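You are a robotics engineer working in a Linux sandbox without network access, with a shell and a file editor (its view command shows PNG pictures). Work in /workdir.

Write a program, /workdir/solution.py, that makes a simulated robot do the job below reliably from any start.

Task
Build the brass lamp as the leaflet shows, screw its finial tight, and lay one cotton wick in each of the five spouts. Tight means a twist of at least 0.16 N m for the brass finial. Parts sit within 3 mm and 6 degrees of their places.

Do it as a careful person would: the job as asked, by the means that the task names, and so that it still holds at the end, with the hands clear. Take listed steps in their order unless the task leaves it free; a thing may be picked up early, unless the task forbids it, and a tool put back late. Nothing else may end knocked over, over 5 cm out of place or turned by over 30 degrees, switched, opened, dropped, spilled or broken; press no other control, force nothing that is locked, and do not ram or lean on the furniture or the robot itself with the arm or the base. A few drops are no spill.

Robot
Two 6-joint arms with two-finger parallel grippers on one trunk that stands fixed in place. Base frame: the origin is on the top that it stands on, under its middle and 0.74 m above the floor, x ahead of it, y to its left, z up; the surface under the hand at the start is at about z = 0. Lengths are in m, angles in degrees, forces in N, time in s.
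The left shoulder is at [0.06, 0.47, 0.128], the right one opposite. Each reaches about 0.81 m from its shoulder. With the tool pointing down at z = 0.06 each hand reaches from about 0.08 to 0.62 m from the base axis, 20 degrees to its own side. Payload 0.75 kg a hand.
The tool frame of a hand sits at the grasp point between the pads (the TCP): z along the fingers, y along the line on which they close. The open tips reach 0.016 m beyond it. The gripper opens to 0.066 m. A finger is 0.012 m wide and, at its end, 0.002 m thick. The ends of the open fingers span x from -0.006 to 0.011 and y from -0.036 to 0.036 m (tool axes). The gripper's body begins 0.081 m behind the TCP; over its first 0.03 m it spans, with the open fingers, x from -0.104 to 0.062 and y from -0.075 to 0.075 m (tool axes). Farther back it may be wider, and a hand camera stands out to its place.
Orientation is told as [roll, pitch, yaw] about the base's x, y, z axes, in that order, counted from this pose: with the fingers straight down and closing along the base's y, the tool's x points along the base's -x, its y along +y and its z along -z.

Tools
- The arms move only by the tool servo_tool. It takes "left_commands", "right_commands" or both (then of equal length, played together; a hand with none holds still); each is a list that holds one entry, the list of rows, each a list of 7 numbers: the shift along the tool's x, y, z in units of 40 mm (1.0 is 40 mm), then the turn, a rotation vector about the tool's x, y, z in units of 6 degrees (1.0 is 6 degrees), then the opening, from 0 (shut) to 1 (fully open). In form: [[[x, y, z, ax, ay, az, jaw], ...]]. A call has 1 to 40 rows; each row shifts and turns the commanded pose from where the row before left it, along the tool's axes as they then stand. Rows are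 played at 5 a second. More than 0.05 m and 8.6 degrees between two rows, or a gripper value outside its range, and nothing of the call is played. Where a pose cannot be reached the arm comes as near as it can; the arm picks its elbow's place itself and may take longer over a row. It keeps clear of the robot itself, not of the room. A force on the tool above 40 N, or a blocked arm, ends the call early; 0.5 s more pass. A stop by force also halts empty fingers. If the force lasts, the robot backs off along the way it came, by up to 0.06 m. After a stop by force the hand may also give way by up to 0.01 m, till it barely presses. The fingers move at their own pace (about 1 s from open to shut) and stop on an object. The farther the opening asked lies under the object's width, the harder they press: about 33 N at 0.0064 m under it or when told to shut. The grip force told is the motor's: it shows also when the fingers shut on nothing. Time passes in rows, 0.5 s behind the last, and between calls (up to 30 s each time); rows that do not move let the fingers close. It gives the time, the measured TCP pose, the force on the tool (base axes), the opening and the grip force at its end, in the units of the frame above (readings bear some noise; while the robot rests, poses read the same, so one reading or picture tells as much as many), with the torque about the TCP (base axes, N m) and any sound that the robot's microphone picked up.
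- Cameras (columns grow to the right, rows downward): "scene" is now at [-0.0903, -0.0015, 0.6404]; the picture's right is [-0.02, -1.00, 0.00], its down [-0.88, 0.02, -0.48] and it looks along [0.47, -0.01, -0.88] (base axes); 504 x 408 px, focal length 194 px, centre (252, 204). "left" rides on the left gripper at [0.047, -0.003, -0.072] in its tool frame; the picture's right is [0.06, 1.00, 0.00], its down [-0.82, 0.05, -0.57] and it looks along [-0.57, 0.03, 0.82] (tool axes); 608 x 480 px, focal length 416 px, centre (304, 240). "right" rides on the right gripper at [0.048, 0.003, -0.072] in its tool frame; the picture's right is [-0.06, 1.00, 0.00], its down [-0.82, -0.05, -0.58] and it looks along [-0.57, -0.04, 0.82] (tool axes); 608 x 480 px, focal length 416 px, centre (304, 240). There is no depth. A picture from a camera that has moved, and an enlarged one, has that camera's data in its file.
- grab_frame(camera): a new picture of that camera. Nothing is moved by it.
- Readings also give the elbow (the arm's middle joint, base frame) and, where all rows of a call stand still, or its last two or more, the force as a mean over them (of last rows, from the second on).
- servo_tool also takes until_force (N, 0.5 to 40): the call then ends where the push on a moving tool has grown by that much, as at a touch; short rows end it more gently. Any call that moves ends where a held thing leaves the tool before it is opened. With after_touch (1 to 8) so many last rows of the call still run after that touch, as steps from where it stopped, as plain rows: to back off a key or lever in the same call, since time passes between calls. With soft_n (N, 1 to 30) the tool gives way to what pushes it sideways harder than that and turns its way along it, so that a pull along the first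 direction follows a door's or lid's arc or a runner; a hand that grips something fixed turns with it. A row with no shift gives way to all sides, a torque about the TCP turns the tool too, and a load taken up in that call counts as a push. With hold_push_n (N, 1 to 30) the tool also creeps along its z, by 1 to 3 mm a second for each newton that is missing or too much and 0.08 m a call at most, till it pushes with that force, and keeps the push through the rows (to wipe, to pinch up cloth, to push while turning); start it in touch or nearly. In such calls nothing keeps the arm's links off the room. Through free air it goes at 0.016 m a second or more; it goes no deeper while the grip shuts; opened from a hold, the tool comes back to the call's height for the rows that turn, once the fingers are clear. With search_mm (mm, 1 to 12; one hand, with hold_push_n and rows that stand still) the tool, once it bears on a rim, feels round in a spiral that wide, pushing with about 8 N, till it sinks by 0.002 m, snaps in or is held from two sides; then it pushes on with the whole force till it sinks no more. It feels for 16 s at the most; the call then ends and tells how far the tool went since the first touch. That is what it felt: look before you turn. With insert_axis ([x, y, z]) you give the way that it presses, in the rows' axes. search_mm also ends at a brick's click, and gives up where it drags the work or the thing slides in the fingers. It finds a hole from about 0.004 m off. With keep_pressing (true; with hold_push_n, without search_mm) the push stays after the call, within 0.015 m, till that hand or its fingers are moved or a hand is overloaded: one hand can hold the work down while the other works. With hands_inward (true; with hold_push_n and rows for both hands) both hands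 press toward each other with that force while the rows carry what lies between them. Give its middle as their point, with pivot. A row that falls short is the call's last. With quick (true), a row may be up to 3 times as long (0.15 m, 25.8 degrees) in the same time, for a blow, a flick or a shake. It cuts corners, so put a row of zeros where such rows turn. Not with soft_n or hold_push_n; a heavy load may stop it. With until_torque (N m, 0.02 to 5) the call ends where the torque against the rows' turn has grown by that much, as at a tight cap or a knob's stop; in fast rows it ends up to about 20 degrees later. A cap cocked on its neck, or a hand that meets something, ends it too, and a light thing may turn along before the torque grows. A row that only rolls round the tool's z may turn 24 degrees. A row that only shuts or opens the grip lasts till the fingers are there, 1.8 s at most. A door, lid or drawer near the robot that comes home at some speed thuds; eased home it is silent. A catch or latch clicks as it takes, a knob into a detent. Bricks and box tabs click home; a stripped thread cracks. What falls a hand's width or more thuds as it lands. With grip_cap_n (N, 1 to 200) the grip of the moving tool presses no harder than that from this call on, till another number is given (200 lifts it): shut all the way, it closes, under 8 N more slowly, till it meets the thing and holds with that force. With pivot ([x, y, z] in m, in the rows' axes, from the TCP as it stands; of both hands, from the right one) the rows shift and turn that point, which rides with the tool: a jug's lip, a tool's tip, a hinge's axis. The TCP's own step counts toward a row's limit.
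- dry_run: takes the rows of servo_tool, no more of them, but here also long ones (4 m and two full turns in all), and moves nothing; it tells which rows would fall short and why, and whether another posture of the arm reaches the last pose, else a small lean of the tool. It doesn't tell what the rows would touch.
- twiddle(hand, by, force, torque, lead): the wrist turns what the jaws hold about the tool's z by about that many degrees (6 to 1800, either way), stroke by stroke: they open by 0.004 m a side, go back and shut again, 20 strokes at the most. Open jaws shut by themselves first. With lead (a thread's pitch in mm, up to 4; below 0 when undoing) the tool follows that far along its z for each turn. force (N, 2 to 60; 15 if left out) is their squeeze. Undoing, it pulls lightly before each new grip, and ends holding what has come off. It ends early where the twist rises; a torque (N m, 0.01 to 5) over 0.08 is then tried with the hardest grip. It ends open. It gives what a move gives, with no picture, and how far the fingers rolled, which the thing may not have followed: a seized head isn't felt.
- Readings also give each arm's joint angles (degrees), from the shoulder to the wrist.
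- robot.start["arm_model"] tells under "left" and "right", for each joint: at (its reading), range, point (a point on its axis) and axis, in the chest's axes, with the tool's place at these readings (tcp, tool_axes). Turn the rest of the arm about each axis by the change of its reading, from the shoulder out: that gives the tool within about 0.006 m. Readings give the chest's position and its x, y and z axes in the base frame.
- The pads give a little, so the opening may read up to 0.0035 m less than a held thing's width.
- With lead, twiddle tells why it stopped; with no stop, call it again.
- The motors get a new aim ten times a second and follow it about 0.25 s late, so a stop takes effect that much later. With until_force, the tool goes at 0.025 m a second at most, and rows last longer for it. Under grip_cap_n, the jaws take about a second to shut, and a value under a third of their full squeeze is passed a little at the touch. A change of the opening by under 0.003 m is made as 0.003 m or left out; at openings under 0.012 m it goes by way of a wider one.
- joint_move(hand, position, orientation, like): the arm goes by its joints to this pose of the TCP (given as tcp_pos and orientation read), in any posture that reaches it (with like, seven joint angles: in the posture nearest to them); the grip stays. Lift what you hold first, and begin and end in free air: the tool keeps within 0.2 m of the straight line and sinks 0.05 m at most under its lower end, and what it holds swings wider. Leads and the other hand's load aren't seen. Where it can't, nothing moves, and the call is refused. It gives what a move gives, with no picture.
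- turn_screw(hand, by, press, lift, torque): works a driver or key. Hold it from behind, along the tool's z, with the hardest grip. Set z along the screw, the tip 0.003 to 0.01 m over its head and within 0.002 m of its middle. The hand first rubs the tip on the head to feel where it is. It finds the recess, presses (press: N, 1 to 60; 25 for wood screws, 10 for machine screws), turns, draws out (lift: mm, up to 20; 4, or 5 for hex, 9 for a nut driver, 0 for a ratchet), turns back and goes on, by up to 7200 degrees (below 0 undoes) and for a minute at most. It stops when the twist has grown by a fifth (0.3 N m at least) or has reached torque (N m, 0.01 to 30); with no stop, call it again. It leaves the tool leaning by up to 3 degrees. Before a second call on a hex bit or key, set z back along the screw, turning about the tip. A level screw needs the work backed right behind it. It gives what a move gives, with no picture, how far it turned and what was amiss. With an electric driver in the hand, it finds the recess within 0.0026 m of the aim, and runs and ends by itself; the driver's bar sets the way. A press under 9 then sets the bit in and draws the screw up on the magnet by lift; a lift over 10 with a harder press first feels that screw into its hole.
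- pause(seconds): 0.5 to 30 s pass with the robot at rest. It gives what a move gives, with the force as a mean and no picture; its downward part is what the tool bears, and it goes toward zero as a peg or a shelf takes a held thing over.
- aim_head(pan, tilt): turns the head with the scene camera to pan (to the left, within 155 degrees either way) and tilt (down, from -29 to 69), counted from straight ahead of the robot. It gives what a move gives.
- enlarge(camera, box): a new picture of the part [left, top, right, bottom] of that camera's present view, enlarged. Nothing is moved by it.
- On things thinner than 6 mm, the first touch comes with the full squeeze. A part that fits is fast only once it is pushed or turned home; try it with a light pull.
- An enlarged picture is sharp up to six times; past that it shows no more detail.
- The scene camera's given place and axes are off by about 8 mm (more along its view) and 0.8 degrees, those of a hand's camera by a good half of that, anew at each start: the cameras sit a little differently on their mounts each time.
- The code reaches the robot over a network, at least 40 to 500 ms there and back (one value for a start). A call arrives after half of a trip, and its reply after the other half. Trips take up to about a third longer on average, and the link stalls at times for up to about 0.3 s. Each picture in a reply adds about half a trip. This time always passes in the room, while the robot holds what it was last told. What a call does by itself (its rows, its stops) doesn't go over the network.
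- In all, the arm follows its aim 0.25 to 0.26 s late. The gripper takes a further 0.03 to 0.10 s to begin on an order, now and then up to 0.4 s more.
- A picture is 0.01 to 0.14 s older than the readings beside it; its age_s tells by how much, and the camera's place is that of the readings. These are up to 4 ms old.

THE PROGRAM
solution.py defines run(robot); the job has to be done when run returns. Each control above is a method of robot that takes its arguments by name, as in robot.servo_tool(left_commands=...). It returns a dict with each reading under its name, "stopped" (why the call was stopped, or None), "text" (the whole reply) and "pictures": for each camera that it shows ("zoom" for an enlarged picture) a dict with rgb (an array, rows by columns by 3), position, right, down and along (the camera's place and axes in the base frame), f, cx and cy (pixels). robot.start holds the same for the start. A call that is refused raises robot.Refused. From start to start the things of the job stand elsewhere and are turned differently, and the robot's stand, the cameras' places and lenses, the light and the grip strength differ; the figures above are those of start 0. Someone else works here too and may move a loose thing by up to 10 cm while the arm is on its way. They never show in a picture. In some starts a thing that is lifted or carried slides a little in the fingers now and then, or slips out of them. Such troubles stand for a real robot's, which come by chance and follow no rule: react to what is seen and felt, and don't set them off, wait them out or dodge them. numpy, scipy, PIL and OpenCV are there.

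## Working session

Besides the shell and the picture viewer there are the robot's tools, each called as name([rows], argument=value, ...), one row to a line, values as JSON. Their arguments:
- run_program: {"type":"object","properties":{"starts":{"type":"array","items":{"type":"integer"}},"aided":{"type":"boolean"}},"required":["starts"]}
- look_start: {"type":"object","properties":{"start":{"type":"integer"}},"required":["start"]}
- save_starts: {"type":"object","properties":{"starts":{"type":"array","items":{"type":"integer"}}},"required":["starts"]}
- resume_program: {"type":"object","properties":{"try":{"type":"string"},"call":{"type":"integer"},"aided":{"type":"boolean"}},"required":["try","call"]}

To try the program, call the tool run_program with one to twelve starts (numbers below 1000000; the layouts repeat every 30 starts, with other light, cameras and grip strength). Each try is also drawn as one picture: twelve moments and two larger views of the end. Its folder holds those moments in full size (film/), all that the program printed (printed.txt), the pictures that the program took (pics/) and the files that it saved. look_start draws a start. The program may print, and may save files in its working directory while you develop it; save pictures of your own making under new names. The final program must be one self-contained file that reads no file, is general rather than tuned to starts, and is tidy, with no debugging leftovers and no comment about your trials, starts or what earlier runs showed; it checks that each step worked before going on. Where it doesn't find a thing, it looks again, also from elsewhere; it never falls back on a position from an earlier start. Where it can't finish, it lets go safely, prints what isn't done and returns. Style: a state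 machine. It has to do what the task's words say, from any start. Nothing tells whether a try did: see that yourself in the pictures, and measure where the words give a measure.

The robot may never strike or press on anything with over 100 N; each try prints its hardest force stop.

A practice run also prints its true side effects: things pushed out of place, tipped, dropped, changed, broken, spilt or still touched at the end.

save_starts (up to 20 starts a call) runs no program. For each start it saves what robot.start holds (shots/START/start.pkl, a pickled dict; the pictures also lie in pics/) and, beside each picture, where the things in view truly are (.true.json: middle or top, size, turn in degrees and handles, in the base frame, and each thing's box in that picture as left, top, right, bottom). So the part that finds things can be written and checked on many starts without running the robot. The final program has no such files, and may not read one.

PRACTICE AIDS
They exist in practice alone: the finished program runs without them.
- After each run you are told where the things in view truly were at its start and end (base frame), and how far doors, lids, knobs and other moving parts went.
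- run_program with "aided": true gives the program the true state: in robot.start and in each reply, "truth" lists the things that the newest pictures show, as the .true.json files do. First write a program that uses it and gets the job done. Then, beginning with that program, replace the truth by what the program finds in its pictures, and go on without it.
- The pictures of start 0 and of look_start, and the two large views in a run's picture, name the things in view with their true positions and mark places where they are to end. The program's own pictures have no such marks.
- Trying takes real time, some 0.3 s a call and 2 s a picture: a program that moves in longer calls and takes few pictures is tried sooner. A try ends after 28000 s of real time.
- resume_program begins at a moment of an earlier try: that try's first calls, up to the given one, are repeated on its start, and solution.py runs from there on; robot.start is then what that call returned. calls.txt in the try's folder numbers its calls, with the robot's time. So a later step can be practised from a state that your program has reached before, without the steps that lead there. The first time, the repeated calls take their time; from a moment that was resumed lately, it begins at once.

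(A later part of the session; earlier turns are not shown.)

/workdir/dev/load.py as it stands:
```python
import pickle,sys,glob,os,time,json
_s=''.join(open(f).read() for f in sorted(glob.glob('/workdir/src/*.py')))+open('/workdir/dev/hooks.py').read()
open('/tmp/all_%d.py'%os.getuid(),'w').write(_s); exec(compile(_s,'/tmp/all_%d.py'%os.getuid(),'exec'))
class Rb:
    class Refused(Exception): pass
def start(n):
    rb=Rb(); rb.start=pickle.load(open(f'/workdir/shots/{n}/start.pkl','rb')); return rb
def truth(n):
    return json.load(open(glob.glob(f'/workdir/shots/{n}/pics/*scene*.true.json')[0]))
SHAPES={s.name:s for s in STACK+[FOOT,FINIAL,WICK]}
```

```bash
cd /workdir; python dev/t27.py 015_start0 70 176 1; python dev/t27.py 015_start11 60 283 1 | sed -n '1,8p;20,42p'
```

```text
74 servo 5      M [-0.20  0.03 -0.07] Max -0.05 F [ 5.00 12.00  5.00] w 23.2 g 33 yaw 158 tilt 6 lag [-0.07  0.68 -0.10] fin -122 rel 148 z269 foot 90 [0.227, -0.022] t0
75 servo 5      M [-0.16  0.01 -0.01] Max 0.00 F [ 5.00 11.00  4.00] w 23.2 g 33 yaw 158 tilt 6 lag [-0.06  0.52 -0.13] fin -122 rel 148 z260 foot 90 [0.227, -0.022] t0
77 servo 8      M [ 0.16 -0.01 -0.04] Max -0.03 F [-6.00 -12.00 -5.00] w 23.2 g 33 yaw -60 tilt 6 lag [ 0.17  0.21  0.60] fin 20 rel 290 z260 foot 90 [0.227, -0.022] t0
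79 servo 14      M [ 0.12 -0.11  0.00] Max -0.03 F [-5.00 -13.00 -7.00] w 23.2 g 32 yaw 16 tilt 10 lag [-0.37  0.24 -0.51] fin 97 rel 7 z256 foot 90 [0.227, -0.022] t0
81 servo 3      M [ 0.17  0.02  0.02] Max 0.01 F [-5.00 -15.00 -9.00] w 23.0 g 33 yaw 15 tilt 10 lag [-0.01  0.37  0.33] fin 97 rel 7 z257 foot 90 [0.227, -0.022] t0
83 servo 1      M [-0.15 -0.03 -0.04] Max -0.03 F [ 5.00 15.00  3.00] w 22.9 g 33 yaw 15 tilt 10 lag [ 0.03  1.26  0.12] fin 98 rel 8 z255 foot 90 [0.227, -0.022] t0
89 servo 14      M [ 0.22 -0.29  0.08] Max 0.03 F [-4.00 -11.00 -2.00] w 22.1 g 33 yaw 16 tilt 8 lag [-0.19 -0.77 -0.71] fin 177 rel 89 z254 foot 88 [0.225, -0.02] t0
94 servo 14      M [ 0.08 -0.13  0.05] Max 0.03 F [-4.00 -9.00 -8.00] w 22.6 g 33 yaw 16 tilt 8 lag [-0.14 -0.03 -0.77] fin -110 rel 163 z253 foot 87 [0.225, -0.02] t0
99 servo 14      M [ 0.29 -0.16  0.05] Max 0.01 F [-4.00 -10.00 -2.00] w 22.2 g 33 yaw 16 tilt 8 lag [-0.19 -0.30 -0.60] fin -36 rel 239 z253 foot 85 [0.224, -0.018] t0
104 servo 14      M [ 0.21 -0.04  0.01] Max -0.01 F [-3.00 -12.00 -2.00] w 22.3 g 33 yaw 16 tilt 8 lag [-0.39 -0.60 -0.44] fin 38 rel 313 z252 foot 85 [0.224, -0.018] t0
109 servo 14      M [ 0.16 -0.24  0.06] Max 0.02 F [-4.00 -10.00 -8.00] w 22.3 g 33 yaw 16 tilt 8 lag [-0.22 -0.31 -0.44] fin 111 rel 26 z251 foot 85 [0.224, -0.018] t0
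114 servo 14      M [ 0.19 -0.29  0.06] Max 0.01 F [-5.00 -14.00 -9.00] w 22.6 g 33 yaw 16 tilt 8 lag [-0.28  0.02 -0.68] fin -174 rel 101 z250 foot 85 [0.224, -0.018] t0
119 servo 14      M [ 0.04 -0.13  0.06] Max 0.04 F [-4.00 -12.00 -1.00] w 22.6 g 33 yaw 16 tilt 8 lag [-0.29  0.02 -0.49] fin -100 rel 175 z249 foot 85 [0.224, -0.018] t0
124 servo 14      M [ 0.18 -0.24  0.31] Max 0.27 F [-5.00 -12.00 -0.00] w 22.8 g 33 yaw 17 tilt 8 lag [-0.18 -0.36 -1.68] fin -22 rel 354 z249 foot -16 [0.223, -0.017] t0
129 servo 14      M [ 0.17 -0.18  0.35] Max 0.31 F [-3.00 -12.00  0.00] w 22.1 g 33 yaw 17 tilt 8 lag [-0.22 -0.08 -1.37] fin 71 rel 354 z249 foot 77 [0.223, -0.017] t0
134 servo 14      M [-0.01 -0.18  0.34] Max 0.32 F [-2.00 -3.00  0.00] w 22.7 g 32 yaw 17 tilt 8 lag [-0.36 -0.34 -1.67] fin 146 rel 354 z249 foot 152 [0.223, -0.016] t0
139 servo 14      M [ 0.23 -0.27  0.30] Max 0.25 F [-4.00 -13.00 -8.00] w 23.0 g 33 yaw 17 tilt 8 lag [-0.08  0.10 -1.57] fin -137 rel 355 z249 foot -132 [0.223, -0.016] t0
144 servo 14      M [ 0.15 -0.09  0.27] Max 0.25 F [-4.00 -11.00 -1.00] w 23.4 g 33 yaw 17 tilt 8 lag [-0.23 -0.85 -1.61] fin -59 rel 355 z249 foot -54 [0.221, -0.015] t0
149 servo 14      M [ 0.14 -0.21  0.38] Max 0.34 F [-4.00 -11.00 -5.00] w 22.6 g 33 yaw 17 tilt 8 lag [-0.31 -0.87 -1.66] fin 36 rel 355 z249 foot 41 [0.221, -0.015] t0
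154 servo 14      M [ 0.18 -0.22  0.31] Max 0.27 F [-4.00 -13.00 -7.00] w 22.8 g 33 yaw 17 tilt 8 lag [-0.33 -0.56 -1.58] fin 112 rel 354 z249 foot 118 [0.221, -0.014] t0
159 servo 14      M [ 0.17 -0.11  0.34] Max 0.31 F [-4.00 -12.00 -0.00] w 23.2 g 33 yaw 17 tilt 8 lag [-0.37  0.22 -1.65] fin -171 rel 354 z249 foot -165 [0.22, -0.013] t0
164 servo 14      M [ 0.15 -0.17  0.31] Max 0.28 F [-4.00 -13.00  0.00] w 22.6 g 33 yaw 17 tilt 8 lag [-0.23 -0.34 -1.50] fin -72 rel 355 z249 foot -67 [0.219, -0.011] t0
169 servo 14      M [ 0.24 -0.25  0.29] Max 0.24 F [-4.00 -13.00 -8.00] w 23.0 g 33 yaw 17 tilt 8 lag [-0.08  0.03 -1.49] fin 6 rel 355 z249 foot 11 [0.219, -0.012] t0
174 servo 14      M [ 0.22 -0.09  0.35] Max 0.32 F [-4.00 -12.00 -4.00] w 22.6 g 33 yaw 17 tilt 8 lag [-0.36  0.03 -1.42] fin 108 rel 355 z249 foot 113 [0.217, -0.009] t0
61 servo 21      M [-0.10 -0.15  0.04] Max 0.00 F [-9.00 10.00 -8.00] w 22.4 g 32 yaw 35 tilt 22 lag [ 0.04 -0.45  0.09] fin 54 rel 324 z280 foot 90 [0.377, 0.028] t0
63 servo 4      M [-0.11 -0.11  0.07] Max 0.05 F [-9.00  9.00 -8.00] w 22.4 g 32 yaw 35 tilt 20 lag [ 0.11 -0.67  0.16] fin 54 rel 324 z271 foot 90 [0.377, 0.028] t0
69 servo 4      M [ 0.15  0.15 -0.05] Max -0.02 F [ 9.00 -12.00  5.00] w 22.4 g 32 yaw 35 tilt 21 lag [-0.12  0.71  0.12] fin 54 rel 324 z264 foot 90 [0.377, 0.028] t0
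70 servo 4      M [ 0.00 -0.08  0.03] Max 0.00 F [ 6.00 -8.00  2.00] w 22.4 g 32 yaw 35 tilt 23 lag [ 0.23 -0.36  0.19] fin 54 rel 324 z260 foot 90 [0.377, 0.028] t0
72 servo 7      M [-0.16 -0.02 -0.04] Max 0.01 F [-7.00 12.00 -4.00] w 22.4 g 32 yaw 94 tilt 18 lag [-0.43 -0.42  0.19] fin 114 rel 24 z260 foot 90 [0.377, 0.028] t0
74 servo 13      M [-0.08 -0.17  0.12] Max 0.03 F [-10.00 10.00 -5.00] w 22.4 g 32 yaw -25 tilt 24 lag [-0.02 -1.02  0.10] fin -6 rel 264 z260 foot 90 [0.377, 0.028] t0
76 servo 3      M [-0.14 -0.05  0.04] Max -0.00 F [-12.00 11.00 -9.00] w 22.4 g 32 yaw -25 tilt 24 lag [ 0.26  0.03 -0.20] fin -6 rel 264 z262 foot 90 [0.377, 0.028] t0
78 servo 8      M [ 0.11  0.16 -0.05] Max -0.01 F [ 9.00 -12.00  4.00] w 22.4 g 32 yaw 35 tilt 22 lag [ 0.09 -0.11  0.08] fin 54 rel 324 z264 foot 90 [0.377, 0.028] t0
124 servo 13      M [-0.02  0.04  0.10] Max 0.10 F [-4.00  3.00 -0.00] w 23.2 g 32 yaw -25 tilt 24 lag [ 0.53 -1.61  0.07] fin -126 rel 116 z252 foot 118 [0.385, 0.026] t0
129 servo 13      M [-0.08 -0.21  0.13] Max 0.03 F [-7.00  8.00 -6.00] w 23.2 g 32 yaw -25 tilt 24 lag [ 0.32 -2.16  0.39] fin 113 rel 357 z252 foot 116 [0.387, 0.026] t0
134 servo 13      M [-0.03 -0.18  0.13] Max 0.05 F [-7.00  8.00 -6.00] w 22.4 g 32 yaw -25 tilt 24 lag [ 0.49 -1.51  0.01] fin -6 rel 242 z252 foot 112 [0.389, 0.026] t0
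139 servo 13      M [-0.12 -0.26  0.11] Max -0.01 F [-9.00  7.00 -6.00] w 23.2 g 32 yaw -25 tilt 24 lag [ 0.25 -1.33  0.34] fin -126 rel 127 z251 foot 107 [0.388, 0.025] t0
144 servo 13      M [-0.16 -0.14  0.10] Max 0.01 F [-9.00  8.00 -6.00] w 23.2 g 32 yaw -26 tilt 24 lag [ 0.43 -2.09  0.57] fin 112 rel 11 z251 foot 101 [0.388, 0.025] t0
149 servo 13      M [-0.05 -0.19  0.13] Max 0.04 F [-8.00  8.00 -1.00] w 22.4 g 32 yaw -25 tilt 24 lag [ 0.37 -2.55  0.55] fin -7 rel 258 z251 foot 95 [0.388, 0.026] t0
154 servo 13      M [-0.14 -0.28  0.10] Max -0.03 F [-8.00  9.00 -6.00] w 23.2 g 32 yaw -25 tilt 24 lag [ 0.52 -2.33  0.64] fin -126 rel 147 z250 foot 87 [0.39, 0.026] t0
159 servo 13      M [-0.17 -0.13  0.15] Max 0.06 F [-9.00  8.00 -7.00] w 23.2 g 32 yaw -25 tilt 24 lag [ 0.43 -2.71  0.57] fin 113 rel 33 z250 foot 80 [0.388, 0.024] t0
164 servo 13      M [-0.15 -0.20  0.14] Max 0.03 F [-9.00  7.00 -5.00] w 22.4 g 32 yaw -26 tilt 24 lag [ 0.32 -3.11  0.77] fin -7 rel 279 z250 foot 74 [0.388, 0.023] t0
169 servo 13      M [-0.13 -0.10  0.12] Max 0.05 F [-8.00  7.00 -5.00] w 23.2 g 32 yaw -26 tilt 24 lag [ 0.60 -3.48  0.99] fin -126 rel 167 z249 foot 67 [0.388, 0.023] t0
174 servo 13      M [ 0.05  0.03  0.12] Max 0.13 F [-9.00  7.00  0.00] w 23.2 g 32 yaw -26 tilt 24 lag [ 0.41 -3.28  0.71] fin 112 rel 54 z249 foot 58 [0.387, 0.023] t0
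179 servo 13      M [-0.05 -0.15  0.36] Max 0.27 F [-9.00  8.00 -4.00] w 22.4 g 32 yaw -26 tilt 24 lag [ 0.31 -3.02  0.41] fin -6 rel 329 z249 foot 25 [0.388, 0.023] t0
184 servo 13      M [-0.09 -0.22  0.32] Max 0.20 F [-9.00  8.00 -2.00] w 22.4 g 32 yaw -25 tilt 24 lag [ 0.24 -2.13  0.10] fin -114 rel 326 z249 foot -80 [0.387, 0.025] t0
189 servo 13      M [ 0.16  0.10  0.35] Max 0.38 F [-1.00  0.00  1.00] w 22.7 g 32 yaw -25 tilt 24 lag [ 0.53 -2.91  0.06] fin 139 rel 324 z249 foot 175 [0.388, 0.024] t0
194 servo 13      M [-0.13 -0.12  0.45] Max 0.35 F [-10.00  9.00 -6.00] w 22.4 g 32 yaw -25 tilt 24 lag [ 0.44 -2.43 -0.45] fin 32 rel 324 z249 foot 68 [0.388, 0.024] t0
199 servo 13      M [-0.01 -0.06  0.44] Max 0.38 F [-10.00  9.00 -0.00] w 22.4 g 31 yaw -25 tilt 24 lag [ 0.59 -2.40 -0.86] fin -76 rel 324 z249 foot -40 [0.388, 0.024] t0
204 servo 13      M [ 0.00 -0.04  0.42] Max 0.37 F [-6.00  5.00  0.00] w 22.4 g 32 yaw -25 tilt 24 lag [ 0.50 -2.29 -0.32] fin 175 rel 323 z249 foot -148 [0.388, 0.023] t0
209 servo 13      M [-0.12 -0.17  0.38] Max 0.27 F [-10.00  9.00 -6.00] w 22.4 g 32 yaw -25 tilt 24 lag [ 0.55 -2.88 -0.25] fin 67 rel 324 z249 foot 103 [0.388, 0.023] t0
214 servo 13      M [-0.10 -0.20  0.41] Max 0.29 F [-11.00  8.00 -4.00] w 22.4 g 32 yaw -25 tilt 24 lag [ 0.21 -3.19  0.17] fin -41 rel 324 z249 foot -5 [0.386, 0.022] t0
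219 servo 13      M [ 0.01 -0.14  0.39] Max 0.31 F [-11.00 11.00 -8.00] w 22.4 g 32 yaw -25 tilt 23 lag [ 0.65 -3.43  0.31] fin -150 rel 324 z249 foot -114 [0.387, 0.023] t0
224 servo 13      M [-0.14 -0.29  0.34] Max 0.19 F [-10.00 10.00 -7.00] w 22.4 g 32 yaw -25 tilt 23 lag [ 0.65 -2.22  0.11] fin 102 rel 324 z249 foot 138 [0.388, 0.024] t0
229 servo 13      M [ 0.00 -0.01  0.36] Max 0.33 F [-8.00  8.00 -3.00] w 22.4 g 32 yaw -25 tilt 24 lag [ 0.46 -2.62 -0.42] fin -5 rel 324 z249 foot 31 [0.387, 0.021] t0
234 servo 13      M [-0.09 -0.17  0.40] Max 0.29 F [-10.00  9.00 -5.00] w 22.4 g 31 yaw -26 tilt 24 lag [ 0.49 -3.24  0.36] fin -113 rel 324 z249 foot -77 [0.387, 0.021] t0
```

```bash
cd /workdir; tail -5 runs/015_start7/printed.txt | cut -c1-300; tail -3 runs/015_start7/calls.txt; python dev/t27.py 015_start1 340 757 1 | cut -c1-210 | awk 'NR<=8 || (NR>=12 && NR<=45)'
```

```text
[1247  2123] dish from the head [0.16 0.16 0.16 0.16 0.14 0.2  0.14 0.13 0.1  0.14 0.17 0.14] [ 0.77 -0.09  0.2 ] [-0.12  0.22 -5.98]
[1247  2123] STATE choose
[1247  2123] STATE inspect
[1249  2125] dish from the head [0.14 0.11 0.14 0.15 0.15 0.14 0.18 0.13 0.12 0.12 0.13 0.17] [ 0.75 -0.22  0.16] [-0.1   0.19 -0.07]
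[1249  2125] STATE end
1247 2122.9 s enlarge
1248 2124.9 s servo_tool
1249 2125.3 s enlarge
341 servo 3      M [ 0.21  0.05  0.00] Max 0.01 F [ 8.00 -11.00  5.00] w 23.2 g 33 yaw 28 tilt 4 lag [ 0.31  0.54  0.00] fin 55 rel 325 z273 foot 90 [0.277, 0.078] t0
347 servo 5      M [ 0.14  0.14  0.02] Max 0.03 F [ 6.00 -11.00  5.00] w 23.2 g 34 yaw 29 tilt 4 lag [ 0.04  0.49 -0.01] fin 55 rel 325 z266 foot 90 [0.277, 0.078] t0
348 servo 5      M [ 0.26  0.10 -0.03] Max -0.02 F [ 6.00 -11.00  6.00] w 23.2 g 33 yaw 29 tilt 5 lag [ 0.19  0.29  0.21] fin 55 rel 325 z260 foot 90 [0.277, 0.078] t0
350 servo 8      M [-0.12 -0.11 -0.02] Max -0.03 F [-5.00 11.00 -4.00] w 23.2 g 33 yaw 179 tilt 2 lag [ 0.54  0.18  0.51] fin -155 rel 115 z260 foot 90 [0.277, 0.078] t0
352 servo 15      M [-0.09 -0.01 -0.01] Max -0.02 F [-4.00  5.00  1.00] w 23.2 g 33 yaw -121 tilt 4 lag [-0.27  0.10 -0.10] fin -95 rel 175 z260 foot 90 [0.277, 0.078] t0
354 servo 3      M [-0.23 -0.06 -0.05] Max -0.07 F [-6.00 10.00 -8.00] w 23.2 g 33 yaw -121 tilt 4 lag [-0.01  0.10  0.11] fin -95 rel 175 z264 foot 90 [0.277, 0.078] t0
356 servo 9      M [-0.09 -0.01 -0.01] Max -0.01 F [-4.00  8.00 -7.00] w 23.2 g 33 yaw 29 tilt 5 lag [-0.02  0.53  0.55] fin 55 rel 325 z271 foot 90 [0.277, 0.078] t0
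358 servo 8      M [ 0.06  0.02 -0.05] Max -0.05 F [ 6.00 -10.00  8.00] w 23.2 g 33 yaw 29 tilt 5 lag [ 0.15  0.31  0.03] fin 55 rel 325 z260 foot 90 [0.277, 0.078] t0
366 servo 1      M [ 0.29  0.06 -0.09] Max -0.07 F [ 6.00 -12.00  8.00] w 22.4 g 33 yaw -120 tilt 4 lag [ 0.06  0.35  0.26] fin -141 rel 129 z254 foot 90 [0.277, 0.078] t0
372 servo 15      M [-0.01  0.08  0.03] Max 0.03 F [ 3.00 -7.00  2.00] w 22.4 g 33 yaw -121 tilt 3 lag [ 0.06  0.93 -0.39] fin -69 rel 201 z253 foot 90 [0.277, 0.078] t0
377 servo 15      M [ 0.00 -0.07  0.03] Max 0.03 F [ 0.00 -4.00 -0.00] w 22.4 g 34 yaw -121 tilt 3 lag [ 0.13  0.51 -0.44] fin 3 rel 273 z252 foot 90 [0.277, 0.078] t0
382 servo 15      M [-0.05  0.04  0.06] Max 0.06 F [ 4.00 -6.00  0.00] w 23.2 g 33 yaw -121 tilt 3 lag [ 0.13  0.45 -0.54] fin 64 rel 334 z252 foot 90 [0.277, 0.078] t0
387 servo 15      M [ 0.40 -0.05  0.04] Max 0.05 F [ 6.00 -12.00  6.00] w 23.2 g 33 yaw -121 tilt 3 lag [ 0.11  0.15 -0.49] fin 125 rel 35 z251 foot 90 [0.277, 0.078] t0
392 servo 15      M [ 0.17 -0.06  0.05] Max 0.05 F [ 4.00 -10.00  4.00] w 22.4 g 33 yaw -121 tilt 3 lag [ 0.15  0.50 -0.31] fin -176 rel 94 z250 foot 90 [0.277, 0.078] t0
397 servo 15      M [-0.22  0.02  0.04] Max 0.03 F [ 4.00 -5.00  2.00] w 23.2 g 33 yaw -121 tilt 3 lag [ 0.07  0.30 -0.67] fin -114 rel 156 z249 foot 90 [0.277, 0.078] t0
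402 servo 15 STOP M [ 0.07  0.01 -0.26] Max -0.26 F [ 2.00  0.00  2.00] w 22.6 g 33 yaw 41 tilt 3 lag  fin 129 rel 39 z249 foot 90 [0.277, 0.078] t0
409 servo 15 STOP M [ 0.10  0.09 -0.12] Max -0.11 F [-2.00  0.00 -0.00] w 23.2 g 33 yaw 172 tilt 3 lag  fin 125 rel 35 z249 foot 90 [0.277, 0.078] t0
416 servo 15 STOP M [-0.13 -0.19 -0.35] Max -0.36 F [-1.00  0.00 -0.00] w 22.6 g 33 yaw 173 tilt 3 lag  fin 117 rel 27 z249 foot 90 [0.277, 0.078] t0
423 servo 15 STOP M [-0.05 -0.10 -0.42] Max -0.43 F [-0.00  2.00 -0.00] w 22.6 g 33 yaw 164 tilt 3 lag  fin 107 rel 17 z249 foot 90 [0.277, 0.078] t0
430 servo 15 STOP M [-0.10  0.00 -0.10] Max -0.10 F [ 0.00  0.00  0.00] w 23.2 g 33 yaw 154 tilt 3 lag  fin 107 rel 17 z249 foot 90 [0.277, 0.078] t0
437 servo 15 STOP M [ 0.09  0.12 -0.17] Max -0.16 F [ 2.00 -6.00 -0.00] w 22.0 g 33 yaw 155 tilt 4 lag  fin 107 rel 17 z249 foot 90 [0.277, 0.079] t0
444 servo 15 STOP M [-0.13 -0.03  0.01] Max 0.00 F [-2.00  3.00 -2.00] w 0.0 g 26 yaw 108 tilt 4 lag  fin 101 rel 17 z249 foot 84 [0.291, 0.081] t0
465 servo 15 STOP M [-0.04  0.05 -0.26] Max -0.26 F [ 1.00 -1.00  1.00] w 22.8 g 33 yaw 177 tilt 3 lag  fin 102 rel 17 z249 foot 85 [0.289, 0.083] t0
472 servo 15 STOP M [ 0.14  0.05 -0.20] Max -0.19 F [ 3.00 -8.00  6.00] w 21.6 g 32 yaw 151 tilt 4 lag  fin 101 rel 16 z249 foot 85 [0.289, 0.083] t0
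479 servo 15 STOP M [ 0.17  0.13 -0.13] Max -0.12 F [ 4.00 -10.00  9.00] w 21.8 g 33 yaw 149 tilt 4 lag  fin 101 rel 16 z249 foot 85 [0.289, 0.083] t0
486 servo 15 STOP M [-0.08  0.40 -0.07] Max -0.05 F [ 3.00 -3.00 -0.00] w 20.0 g 33 yaw 177 tilt 4 lag  fin 102 rel 17 z249 foot 85 [0.289, 0.086] t0
493 servo 15 STOP M [-0.21 -0.40  0.15] Max 0.12 F [-7.00  3.00 -1.00] w 0.0 g 26 yaw 110 tilt 4 lag  fin 99 rel 16 z250 foot 83 [0.293, 0.086] t1
500 servo 15 STOP M [-0.20 -0.34  0.12] Max 0.09 F [-6.00  2.00 -0.00] w 0.0 g 26 yaw 109 tilt 5 lag  fin 98 rel 16 z250 foot 82 [0.293, 0.086] t1
507 servo 15 STOP M [-0.24 -0.36  0.13] Max 0.10 F [-6.00  3.00 -0.00] w 0.0 g 26 yaw 103 tilt 4 lag  fin 97 rel 16 z250 foot 81 [0.296, 0.085] t1
514 servo 15 STOP M [-0.10 -0.03  0.00] Max -0.01 F [-1.00  2.00 -2.00] w 0.0 g 26 yaw 90 tilt 3 lag  fin 85 rel 15 z249 foot 70 [0.31, 0.079] t0
535 servo 15 STOP M [ 0.06  0.10 -0.16] Max -0.15 F [ 2.00 -5.00  0.00] w 22.6 g 33 yaw 163 tilt 4 lag  fin 77 rel 13 z249 foot 64 [0.303, 0.091] t0
542 servo 15 STOP M [-0.05  0.02 -0.09] Max -0.09 F [ 1.00 -2.00  2.00] w 23.2 g 32 yaw 162 tilt 3 lag  fin 77 rel 12 z249 foot 65 [0.303, 0.091] t0
549 servo 15 STOP M [ 0.13  0.04 -0.17] Max -0.16 F [ 4.00 -10.00  4.00] w 22.0 g 33 yaw 161 tilt 4 lag  fin 76 rel 12 z249 foot 64 [0.303, 0.092] t0
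556 servo 15 STOP M [ 0.15  0.15 -0.10] Max -0.09 F [ 4.00 -5.00  7.00] w 23.2 g 32 yaw 160 tilt 3 lag  fin 76 rel 12 z249 foot 64 [0.303, 0.092] t0
563 servo 15 STOP M [ 0.00  0.03 -0.08] Max -0.08 F [ 3.00 -4.00  3.00] w 23.2 g 33 yaw 161 tilt 3 lag  fin 76 rel 12 z249 foot 64 [0.303, 0.092] t0
570 servo 15 STOP M [ 0.05  0.15 -0.15] Max -0.14 F [ 3.00 -8.00  2.00] w 22.6 g 33 yaw 160 tilt 4 lag  fin 76 rel 12 z249 foot 64 [0.303, 0.092] t0
577 servo 15 STOP M [ 0.08  0.06 -0.17] Max -0.16 F [ 3.00 -6.00  0.00] w 22.6 g 33 yaw 161 tilt 4 lag  fin 76 rel 12 z249 foot 64 [0.303, 0.093] t0
584 servo 15 STOP M [-0.06  0.24 -0.12] Max -0.11 F [ 1.00 -0.00 -1.00] w 20.6 g 30 yaw 160 tilt 4 lag  fin 80 rel 13 z249 foot 67 [0.305, 0.097] t0
591 servo 15 STOP M [-0.11 -0.06 -0.05] Max -0.06 F [-2.00  2.00 -1.00] w 0.0 g 25 yaw 97 tilt 4 lag  fin 67 rel 12 z249 foot 55 [0.324, 0.095] t0
612 servo 15 STOP M [-0.02 -0.06 -0.15] Max -0.15 F [ 3.00 -4.00  6.00] w 23.4 g 33 yaw -177 tilt 3 lag  fin 66 rel 12 z249 foot 54 [0.322, 0.097] t0
619 servo 15 STOP M [-0.11  0.02 -0.21] Max -0.21 F [-1.00  1.00 -1.00] w 23.6 g 33 yaw 180 tilt 3 lag  fin 66 rel 12 z249 foot 54 [0.322, 0.097] t0
626 servo 15 STOP M [ 0.08  0.13 -0.19] Max -0.18 F [ 3.00 -3.00  5.00] w 23.6 g 33 yaw -178 tilt 3 lag  fin 66 rel 12 z249 foot 54 [0.322, 0.097] t0
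```

```bash
cd /workdir; python dev/t27.py 015_start2 80 324 1 | cut -c1-200 | awk 'NR<=10 || (NR>=18 && NR<=36)';  python dev/t27.py 015_start18 330 520 1 | cut -c1-200 | head -30
```

```text
85 servo 4      M [ 0.17  0.08 -0.03] Max -0.04 F [ 8.00 -11.00  4.00] w 23.5 g 29 yaw 39 tilt 19 lag [ 0.40  0.61 -0.22] fin 1 rel 271 z266 foot 90 [0.377, 0.028] t0
86 servo 5      M [ 0.19  0.09  0.07] Max 0.06 F [ 8.00 -10.00  5.00] w 23.5 g 30 yaw 39 tilt 20 lag [ 0.17  0.28 -0.05] fin 1 rel 271 z260 foot 90 [0.377, 0.028] t0
88 servo 6      M [-0.17 -0.03 -0.11] Max -0.05 F [-6.00 11.00 -7.00] w 23.3 g 29 yaw 91 tilt 18 lag [-0.32 -0.79  0.54] fin 44 rel 314 z255 foot 90 [0.377, 0.028] t0
90 servo 11      M [-0.06 -0.06  0.11] Max 0.07 F [-8.00  6.00 -4.00] w 23.1 g 28 yaw -14 tilt 22 lag [ 0.32 -0.56 -0.17] fin -61 rel 209 z255 foot 90 [0.377, 0.028] t0
92 servo 3      M [-0.18 -0.16  0.08] Max -0.01 F [-11.00 11.00 -10.00] w 23.1 g 29 yaw -14 tilt 22 lag [ 0.24 -0.00  0.30] fin -62 rel 208 z255 foot 90 [0.377, 0.028] t0
94 servo 1      M [ 0.06  0.21 -0.07] Max 0.02 F [ 8.00 -11.00  1.00] w 23.1 g 29 yaw -14 tilt 22 lag [-0.07  0.82 -0.39] fin -62 rel 208 z255 foot 90 [0.377, 0.028] t0
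100 servo 11      M [ 0.14  0.04  0.04] Max 0.07 F [ 0.00 -2.00  6.00] w 23.1 g 29 yaw -14 tilt 21 lag [ 0.21 -0.08 -0.13] fin -169 rel 101 z254 foot 90 [0.377, 0.028] t0
105 servo 11      M [-0.20 -0.25  0.10] Max -0.01 F [-9.00  6.00 -7.00] w 23.1 g 29 yaw -14 tilt 21 lag [ 0.23 -0.18 -0.24] fin 86 rel 356 z254 foot 90 [0.377, 0.028] t0
110 servo 11      M [-0.18 -0.27  0.10] Max -0.02 F [-9.00  7.00 -1.00] w 23.3 g 29 yaw -14 tilt 21 lag [ 0.24 -0.60 -0.32] fin -20 rel 250 z254 foot 90 [0.377, 0.028] t0
115 servo 11      M [-0.16 -0.15  0.14] Max 0.06 F [-8.00  7.00 -2.00] w 23.3 g 28 yaw -14 tilt 20 lag [ 0.44 -0.35 -0.25] fin -126 rel 144 z253 foot 90 [0.377, 0.028] t0
155 servo 11      M [-0.08 -0.14  0.11] Max 0.05 F [-9.00  7.00 -7.00] w 22.5 g 29 yaw -14 tilt 20 lag [ 0.50 -0.40 -0.66] fin 112 rel 26 z251 foot 86 [0.373, 0.03] t0
160 servo 11      M [-0.03 -0.07  0.09] Max 0.06 F [-8.00  8.00 -4.00] w 22.5 g 29 yaw -14 tilt 21 lag [ 0.35  0.25 -0.72] fin 4 rel 278 z251 foot 86 [0.373, 0.03] t0
165 servo 11      M [-0.13 -0.29  0.10] Max -0.02 F [-8.00  7.00 -1.00] w 22.5 g 29 yaw -14 tilt 21 lag [ 0.16 -0.51 -0.46] fin -104 rel 170 z250 foot 86 [0.373, 0.03] t0
170 servo 11      M [-0.22 -0.14  0.14] Max 0.06 F [-8.00  7.00 -4.00] w 22.5 g 29 yaw -14 tilt 20 lag [ 0.47  0.06 -0.62] fin 149 rel 63 z250 foot 86 [0.373, 0.03] t0
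175 servo 11      M [-0.11 -0.29  0.11] Max -0.01 F [-10.00  8.00  1.00] w 22.5 g 29 yaw -14 tilt 20 lag [ 0.36  0.53 -0.78] fin 40 rel 314 z250 foot 86 [0.373, 0.03] t0
180 servo 11      M [-0.11 -0.25  0.08] Max -0.02 F [-9.00  8.00 -6.00] w 22.5 g 29 yaw -14 tilt 21 lag [ 0.23  0.17 -0.52] fin -68 rel 206 z250 foot 86 [0.373, 0.03] t0
185 servo 11      M [-0.07 -0.13  0.11] Max 0.05 F [-9.00  8.00 -1.00] w 22.7 g 29 yaw -14 tilt 20 lag [ 0.42  0.27 -0.58] fin -176 rel 98 z249 foot 86 [0.373, 0.03] t0
190 servo 11      M [-0.19 -0.32  0.11] Max -0.03 F [-9.00  8.00 -6.00] w 22.7 g 29 yaw -14 tilt 21 lag [ 0.28  0.49 -0.67] fin 76 rel 350 z249 foot 86 [0.373, 0.03] t0
195 servo 11      M [ 0.01 -0.04  0.38] Max 0.34 F [-4.00  5.00  0.00] w 22.7 g 29 yaw -13 tilt 21 lag [ 0.18  0.27 -1.50] fin -27 rel 311 z249 foot 22 [0.376, 0.032] t0
200 servo 11      M [-0.14 -0.22  0.39] Max 0.28 F [-9.00 10.00 -6.00] w 22.9 g 29 yaw -13 tilt 20 lag [ 0.36  0.89 -1.50] fin -99 rel 312 z249 foot -51 [0.377, 0.033] t0
205 servo 11      M [-0.11 -0.18  0.26] Max 0.17 F [-8.00  8.00 -3.00] w 22.9 g 30 yaw -13 tilt 21 lag [ 0.39 -0.09 -1.23] fin -156 rel 311 z249 foot -107 [0.377, 0.031] t0
210 servo 11      M [-0.16 -0.19  0.36] Max 0.25 F [-9.00  9.00  0.00] w 22.7 g 29 yaw -13 tilt 20 lag [ 0.32  0.64 -1.44] fin 117 rel 312 z249 foot 165 [0.379, 0.033] t0
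215 servo 11      M [-0.11 -0.22  0.28] Max 0.18 F [-9.00 10.00  0.00] w 22.7 g 29 yaw -13 tilt 20 lag [ 0.61  0.46 -1.26] fin 42 rel 311 z249 foot 91 [0.38, 0.033] t0
220 servo 11      M [-0.09 -0.21  0.38] Max 0.28 F [-10.00  9.00 -4.00] w 23.1 g 29 yaw -13 tilt 21 lag [ 0.36  0.50 -1.55] fin -60 rel 312 z249 foot -12 [0.381, 0.034] t0
225 servo 11      M [-0.17 -0.21  0.36] Max 0.25 F [-9.00  9.00 -5.00] w 22.7 g 29 yaw -13 tilt 20 lag [ 0.55  0.45 -1.40] fin -137 rel 312 z249 foot -89 [0.382, 0.034] t0
230 servo 11      M [-0.13 -0.25  0.34] Max 0.22 F [-9.00  9.00 -6.00] w 22.9 g 29 yaw -13 tilt 20 lag [ 0.56 -0.11 -1.22] fin 117 rel 311 z249 foot 166 [0.383, 0.035] t0
235 servo 11      M [-0.13 -0.18  0.39] Max 0.29 F [-10.00 10.00 -5.00] w 22.7 g 30 yaw -13 tilt 21 lag [ 0.39 -0.02 -1.54] fin 43 rel 312 z249 foot 91 [0.383, 0.036] t0
240 servo 11      M [-0.08 -0.13  0.40] Max 0.32 F [-8.00  7.00 -5.00] w 23.1 g 29 yaw -13 tilt 21 lag [ 0.21 -0.10 -1.41] fin -56 rel 312 z249 foot -8 [0.384, 0.036] t0
245 servo 11      M [-0.19 -0.26  0.37] Max 0.24 F [-9.00  8.00 -5.00] w 22.7 g 30 yaw -13 tilt 20 lag [ 0.59  0.73 -1.49] fin -138 rel 311 z249 foot -89 [0.385, 0.036] t0
331 servo 4      M [-0.12  0.17 -0.02] Max -0.02 F [ 7.00 12.00  5.00] w 23.2 g 33 yaw 144 tilt 7 lag [-0.04  0.48  0.27] fin 103 rel 13 z271 foot 90 [0.328, -0.073] t0
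337 servo 5      M [ 0.13 -0.15 -0.03] Max -0.03 F [-7.00 -11.00 -7.00] w 23.2 g 33 yaw 144 tilt 5 lag [-0.35  0.39  0.04] fin 103 rel 13 z263 foot 90 [0.328, -0.073] t0
338 servo 4      M [-0.17  0.08  0.02] Max 0.03 F [ 8.00 11.00  5.00] w 23.2 g 33 yaw 144 tilt 6 lag [-0.10  0.96  0.12] fin 102 rel 12 z260 foot 90 [0.328, -0.073] t0
340 servo 8      M [ 0.22 -0.05 -0.46] Max -0.46 F [-7.00 -12.00 -7.00] w 22.8 g 32 yaw -73 tilt 2 lag [-0.17  0.90  2.49] fin 158 rel 42 z255 foot 116 [0.331, -0.071] t0
342 servo 15      M [ 0.02 -0.20  0.02] Max 0.01 F [-4.00 -7.00 -5.00] w 22.4 g 33 yaw -1 tilt 4 lag [-0.55 -0.15 -0.51] fin -126 rel 118 z254 foot 116 [0.33, -0.071] t0
344 servo 3      M [ 0.11 -0.26  0.01] Max -0.01 F [-8.00 -14.00 -13.00] w 22.4 g 33 yaw -1 tilt 4 lag [-0.50  0.81  0.28] fin -126 rel 118 z254 foot 116 [0.33, -0.071] t0
346 servo 1      M [-0.21  0.31 -0.07] Max -0.04 F [ 8.00 12.00  5.00] w 22.4 g 33 yaw -1 tilt 4 lag [-0.04  0.86  0.56] fin -126 rel 118 z254 foot 116 [0.33, -0.071] t0
352 servo 15      M [ 0.15 -0.19  0.01] Max -0.01 F [-7.00 -14.00 -2.00] w 22.4 g 33 yaw -1 tilt 5 lag [-0.54  0.82 -0.49] fin -54 rel 190 z253 foot 116 [0.33, -0.071] t0
357 servo 15      M [ 0.07 -0.07  0.04] Max 0.03 F [-6.00 -12.00 -1.00] w 22.4 g 33 yaw -1 tilt 5 lag [-0.66  0.45 -0.54] fin 18 rel 263 z252 foot 115 [0.33, -0.071] t0
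362 servo 15      M [-0.01 -0.16  0.05] Max 0.04 F [-7.00 -15.00 -1.00] w 22.4 g 32 yaw -2 tilt 6 lag [-0.75  0.54 -0.19] fin 89 rel 334 z252 foot 115 [0.33, -0.072] t0
367 servo 15      M [ 0.04 -0.25  0.01] Max -0.01 F [-9.00 -17.00 -2.00] w 22.4 g 32 yaw -2 tilt 6 lag [-0.65  1.13 -0.40] fin 162 rel 47 z251 foot 115 [0.33, -0.072] t0
372 servo 15      M [ 0.17 -0.28  0.00] Max -0.03 F [-6.00 -12.00 -2.00] w 22.4 g 33 yaw -1 tilt 5 lag [-0.64 -0.08 -0.50] fin -126 rel 119 z250 foot 115 [0.33, -0.072] t0
377 servo 15      M [ 0.13 -0.25  0.07] Max 0.04 F [-6.00 -15.00 -1.00] w 22.4 g 33 yaw -2 tilt 6 lag [-0.68  0.85  0.03] fin -54 rel 191 z249 foot 115 [0.33, -0.072] t0
382 servo 15 STOP M [-0.17  0.10 -0.39] Max -0.37 F [ 4.00  6.00  8.00] w 22.6 g 33 yaw 102 tilt 7 lag  fin 121 rel 10 z249 foot 111 [0.328, -0.076] t0
389 servo 15 STOP M [ 0.19 -0.06 -0.38] Max -0.37 F [-7.00 -11.00 -10.00] w 22.4 g 34 yaw -84 tilt 3 lag  fin 114 rel 354 z249 foot 120 [0.328, -0.077] t0
396 servo 15 STOP M [ 0.21 -0.07 -0.03] Max -0.02 F [-6.00 -9.00 -7.00] w 23.4 g 32 yaw -93 tilt 3 lag  fin 114 rel 354 z249 foot 120 [0.328, -0.077] t0
403 servo 15 STOP M [ 0.10 -0.10 -0.39] Max -0.38 F [-8.00 -10.00 -9.00] w 22.6 g 32 yaw -127 tilt 4 lag  fin 70 rel 355 z249 foot 75 [0.321, -0.071] t0
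410 servo 15 STOP M [ 0.23 -0.06 -0.35] Max -0.34 F [-7.00 -10.00 -9.00] w 22.6 g 33 yaw -107 tilt 3 lag  fin 55 rel 354 z249 foot 61 [0.324, -0.074] t0
417 servo 15 STOP M [ 0.22 -0.07  0.02] Max 0.03 F [-8.00 -10.00 -10.00] w 22.6 g 33 yaw -74 tilt 3 lag  fin 56 rel 355 z249 foot 61 [0.324, -0.074] t0
424 servo 15 STOP M [ 0.17 -0.01  0.04] Max 0.05 F [-8.00 -10.00 -9.00] w 22.8 g 33 yaw -74 tilt 3 lag  fin 56 rel 355 z249 foot 61 [0.324, -0.074] t0
431 servo 15 STOP M [ 0.20 -0.06  0.02] Max 0.03 F [-8.00 -11.00 -5.00] w 22.8 g 33 yaw -74 tilt 3 lag  fin 56 rel 355 z249 foot 61 [0.324, -0.074] t0
438 servo 15 STOP M [ 0.19 -0.05  0.05] Max 0.06 F [-7.00 -10.00 -4.00] w 22.8 g 33 yaw -74 tilt 3 lag  fin 55 rel 354 z249 foot 61 [0.324, -0.074] t0
445 servo 15 STOP M [ 0.19 -0.04  0.06] Max 0.07 F [-6.00 -10.00 -3.00] w 23.0 g 32 yaw -75 tilt 3 lag  fin 55 rel 354 z249 foot 61 [0.324, -0.074] t0
452 servo 15 STOP M [ 0.22 -0.09  0.04] Max 0.05 F [-6.00 -9.00 -3.00] w 23.0 g 32 yaw -76 tilt 3 lag  fin 55 rel 354 z249 foot 61 [0.324, -0.074] t0
459 servo 15 STOP M [ 0.21 -0.06  0.07] Max 0.08 F [-8.00 -10.00 -4.00] w 22.8 g 33 yaw -74 tilt 3 lag  fin 55 rel 354 z249 foot 61 [0.324, -0.074] t0
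466 servo 15 STOP M [ 0.20 -0.09  0.01] Max 0.02 F [-7.00 -11.00 -4.00] w 22.8 g 33 yaw -74 tilt 3 lag  fin 55 rel 354 z249 foot 61 [0.324, -0.074] t0
473 servo 15 STOP M [ 0.22 -0.03  0.04] Max 0.05 F [-7.00 -10.00 -5.00] w 22.8 g 33 yaw -75 tilt 3 lag  fin 55 rel 354 z249 foot 61 [0.324, -0.075] t0
480 servo 15 STOP M [ 0.11 -0.06  0.08] Max 0.08 F [-9.00 -9.00 -3.00] w 22.8 g 33 yaw -74 tilt 3 lag  fin 55 rel 354 z249 foot 61 [0.324, -0.075] t0
487 servo 15 STOP M [ 0.17 -0.06  0.03] Max 0.04 F [-9.00 -10.00 -4.00] w 22.6 g 32 yaw -74 tilt 3 lag  fin 55 rel 354 z249 foot 61 [0.324, -0.075] t0
494 servo 15 STOP M [ 0.25 -0.06  0.04] Max 0.05 F [-7.00 -10.00 -7.00] w 22.8 g 33 yaw -74 tilt 3 lag  fin 55 rel 354 z249 foot 61 [0.324, -0.075] t0
```

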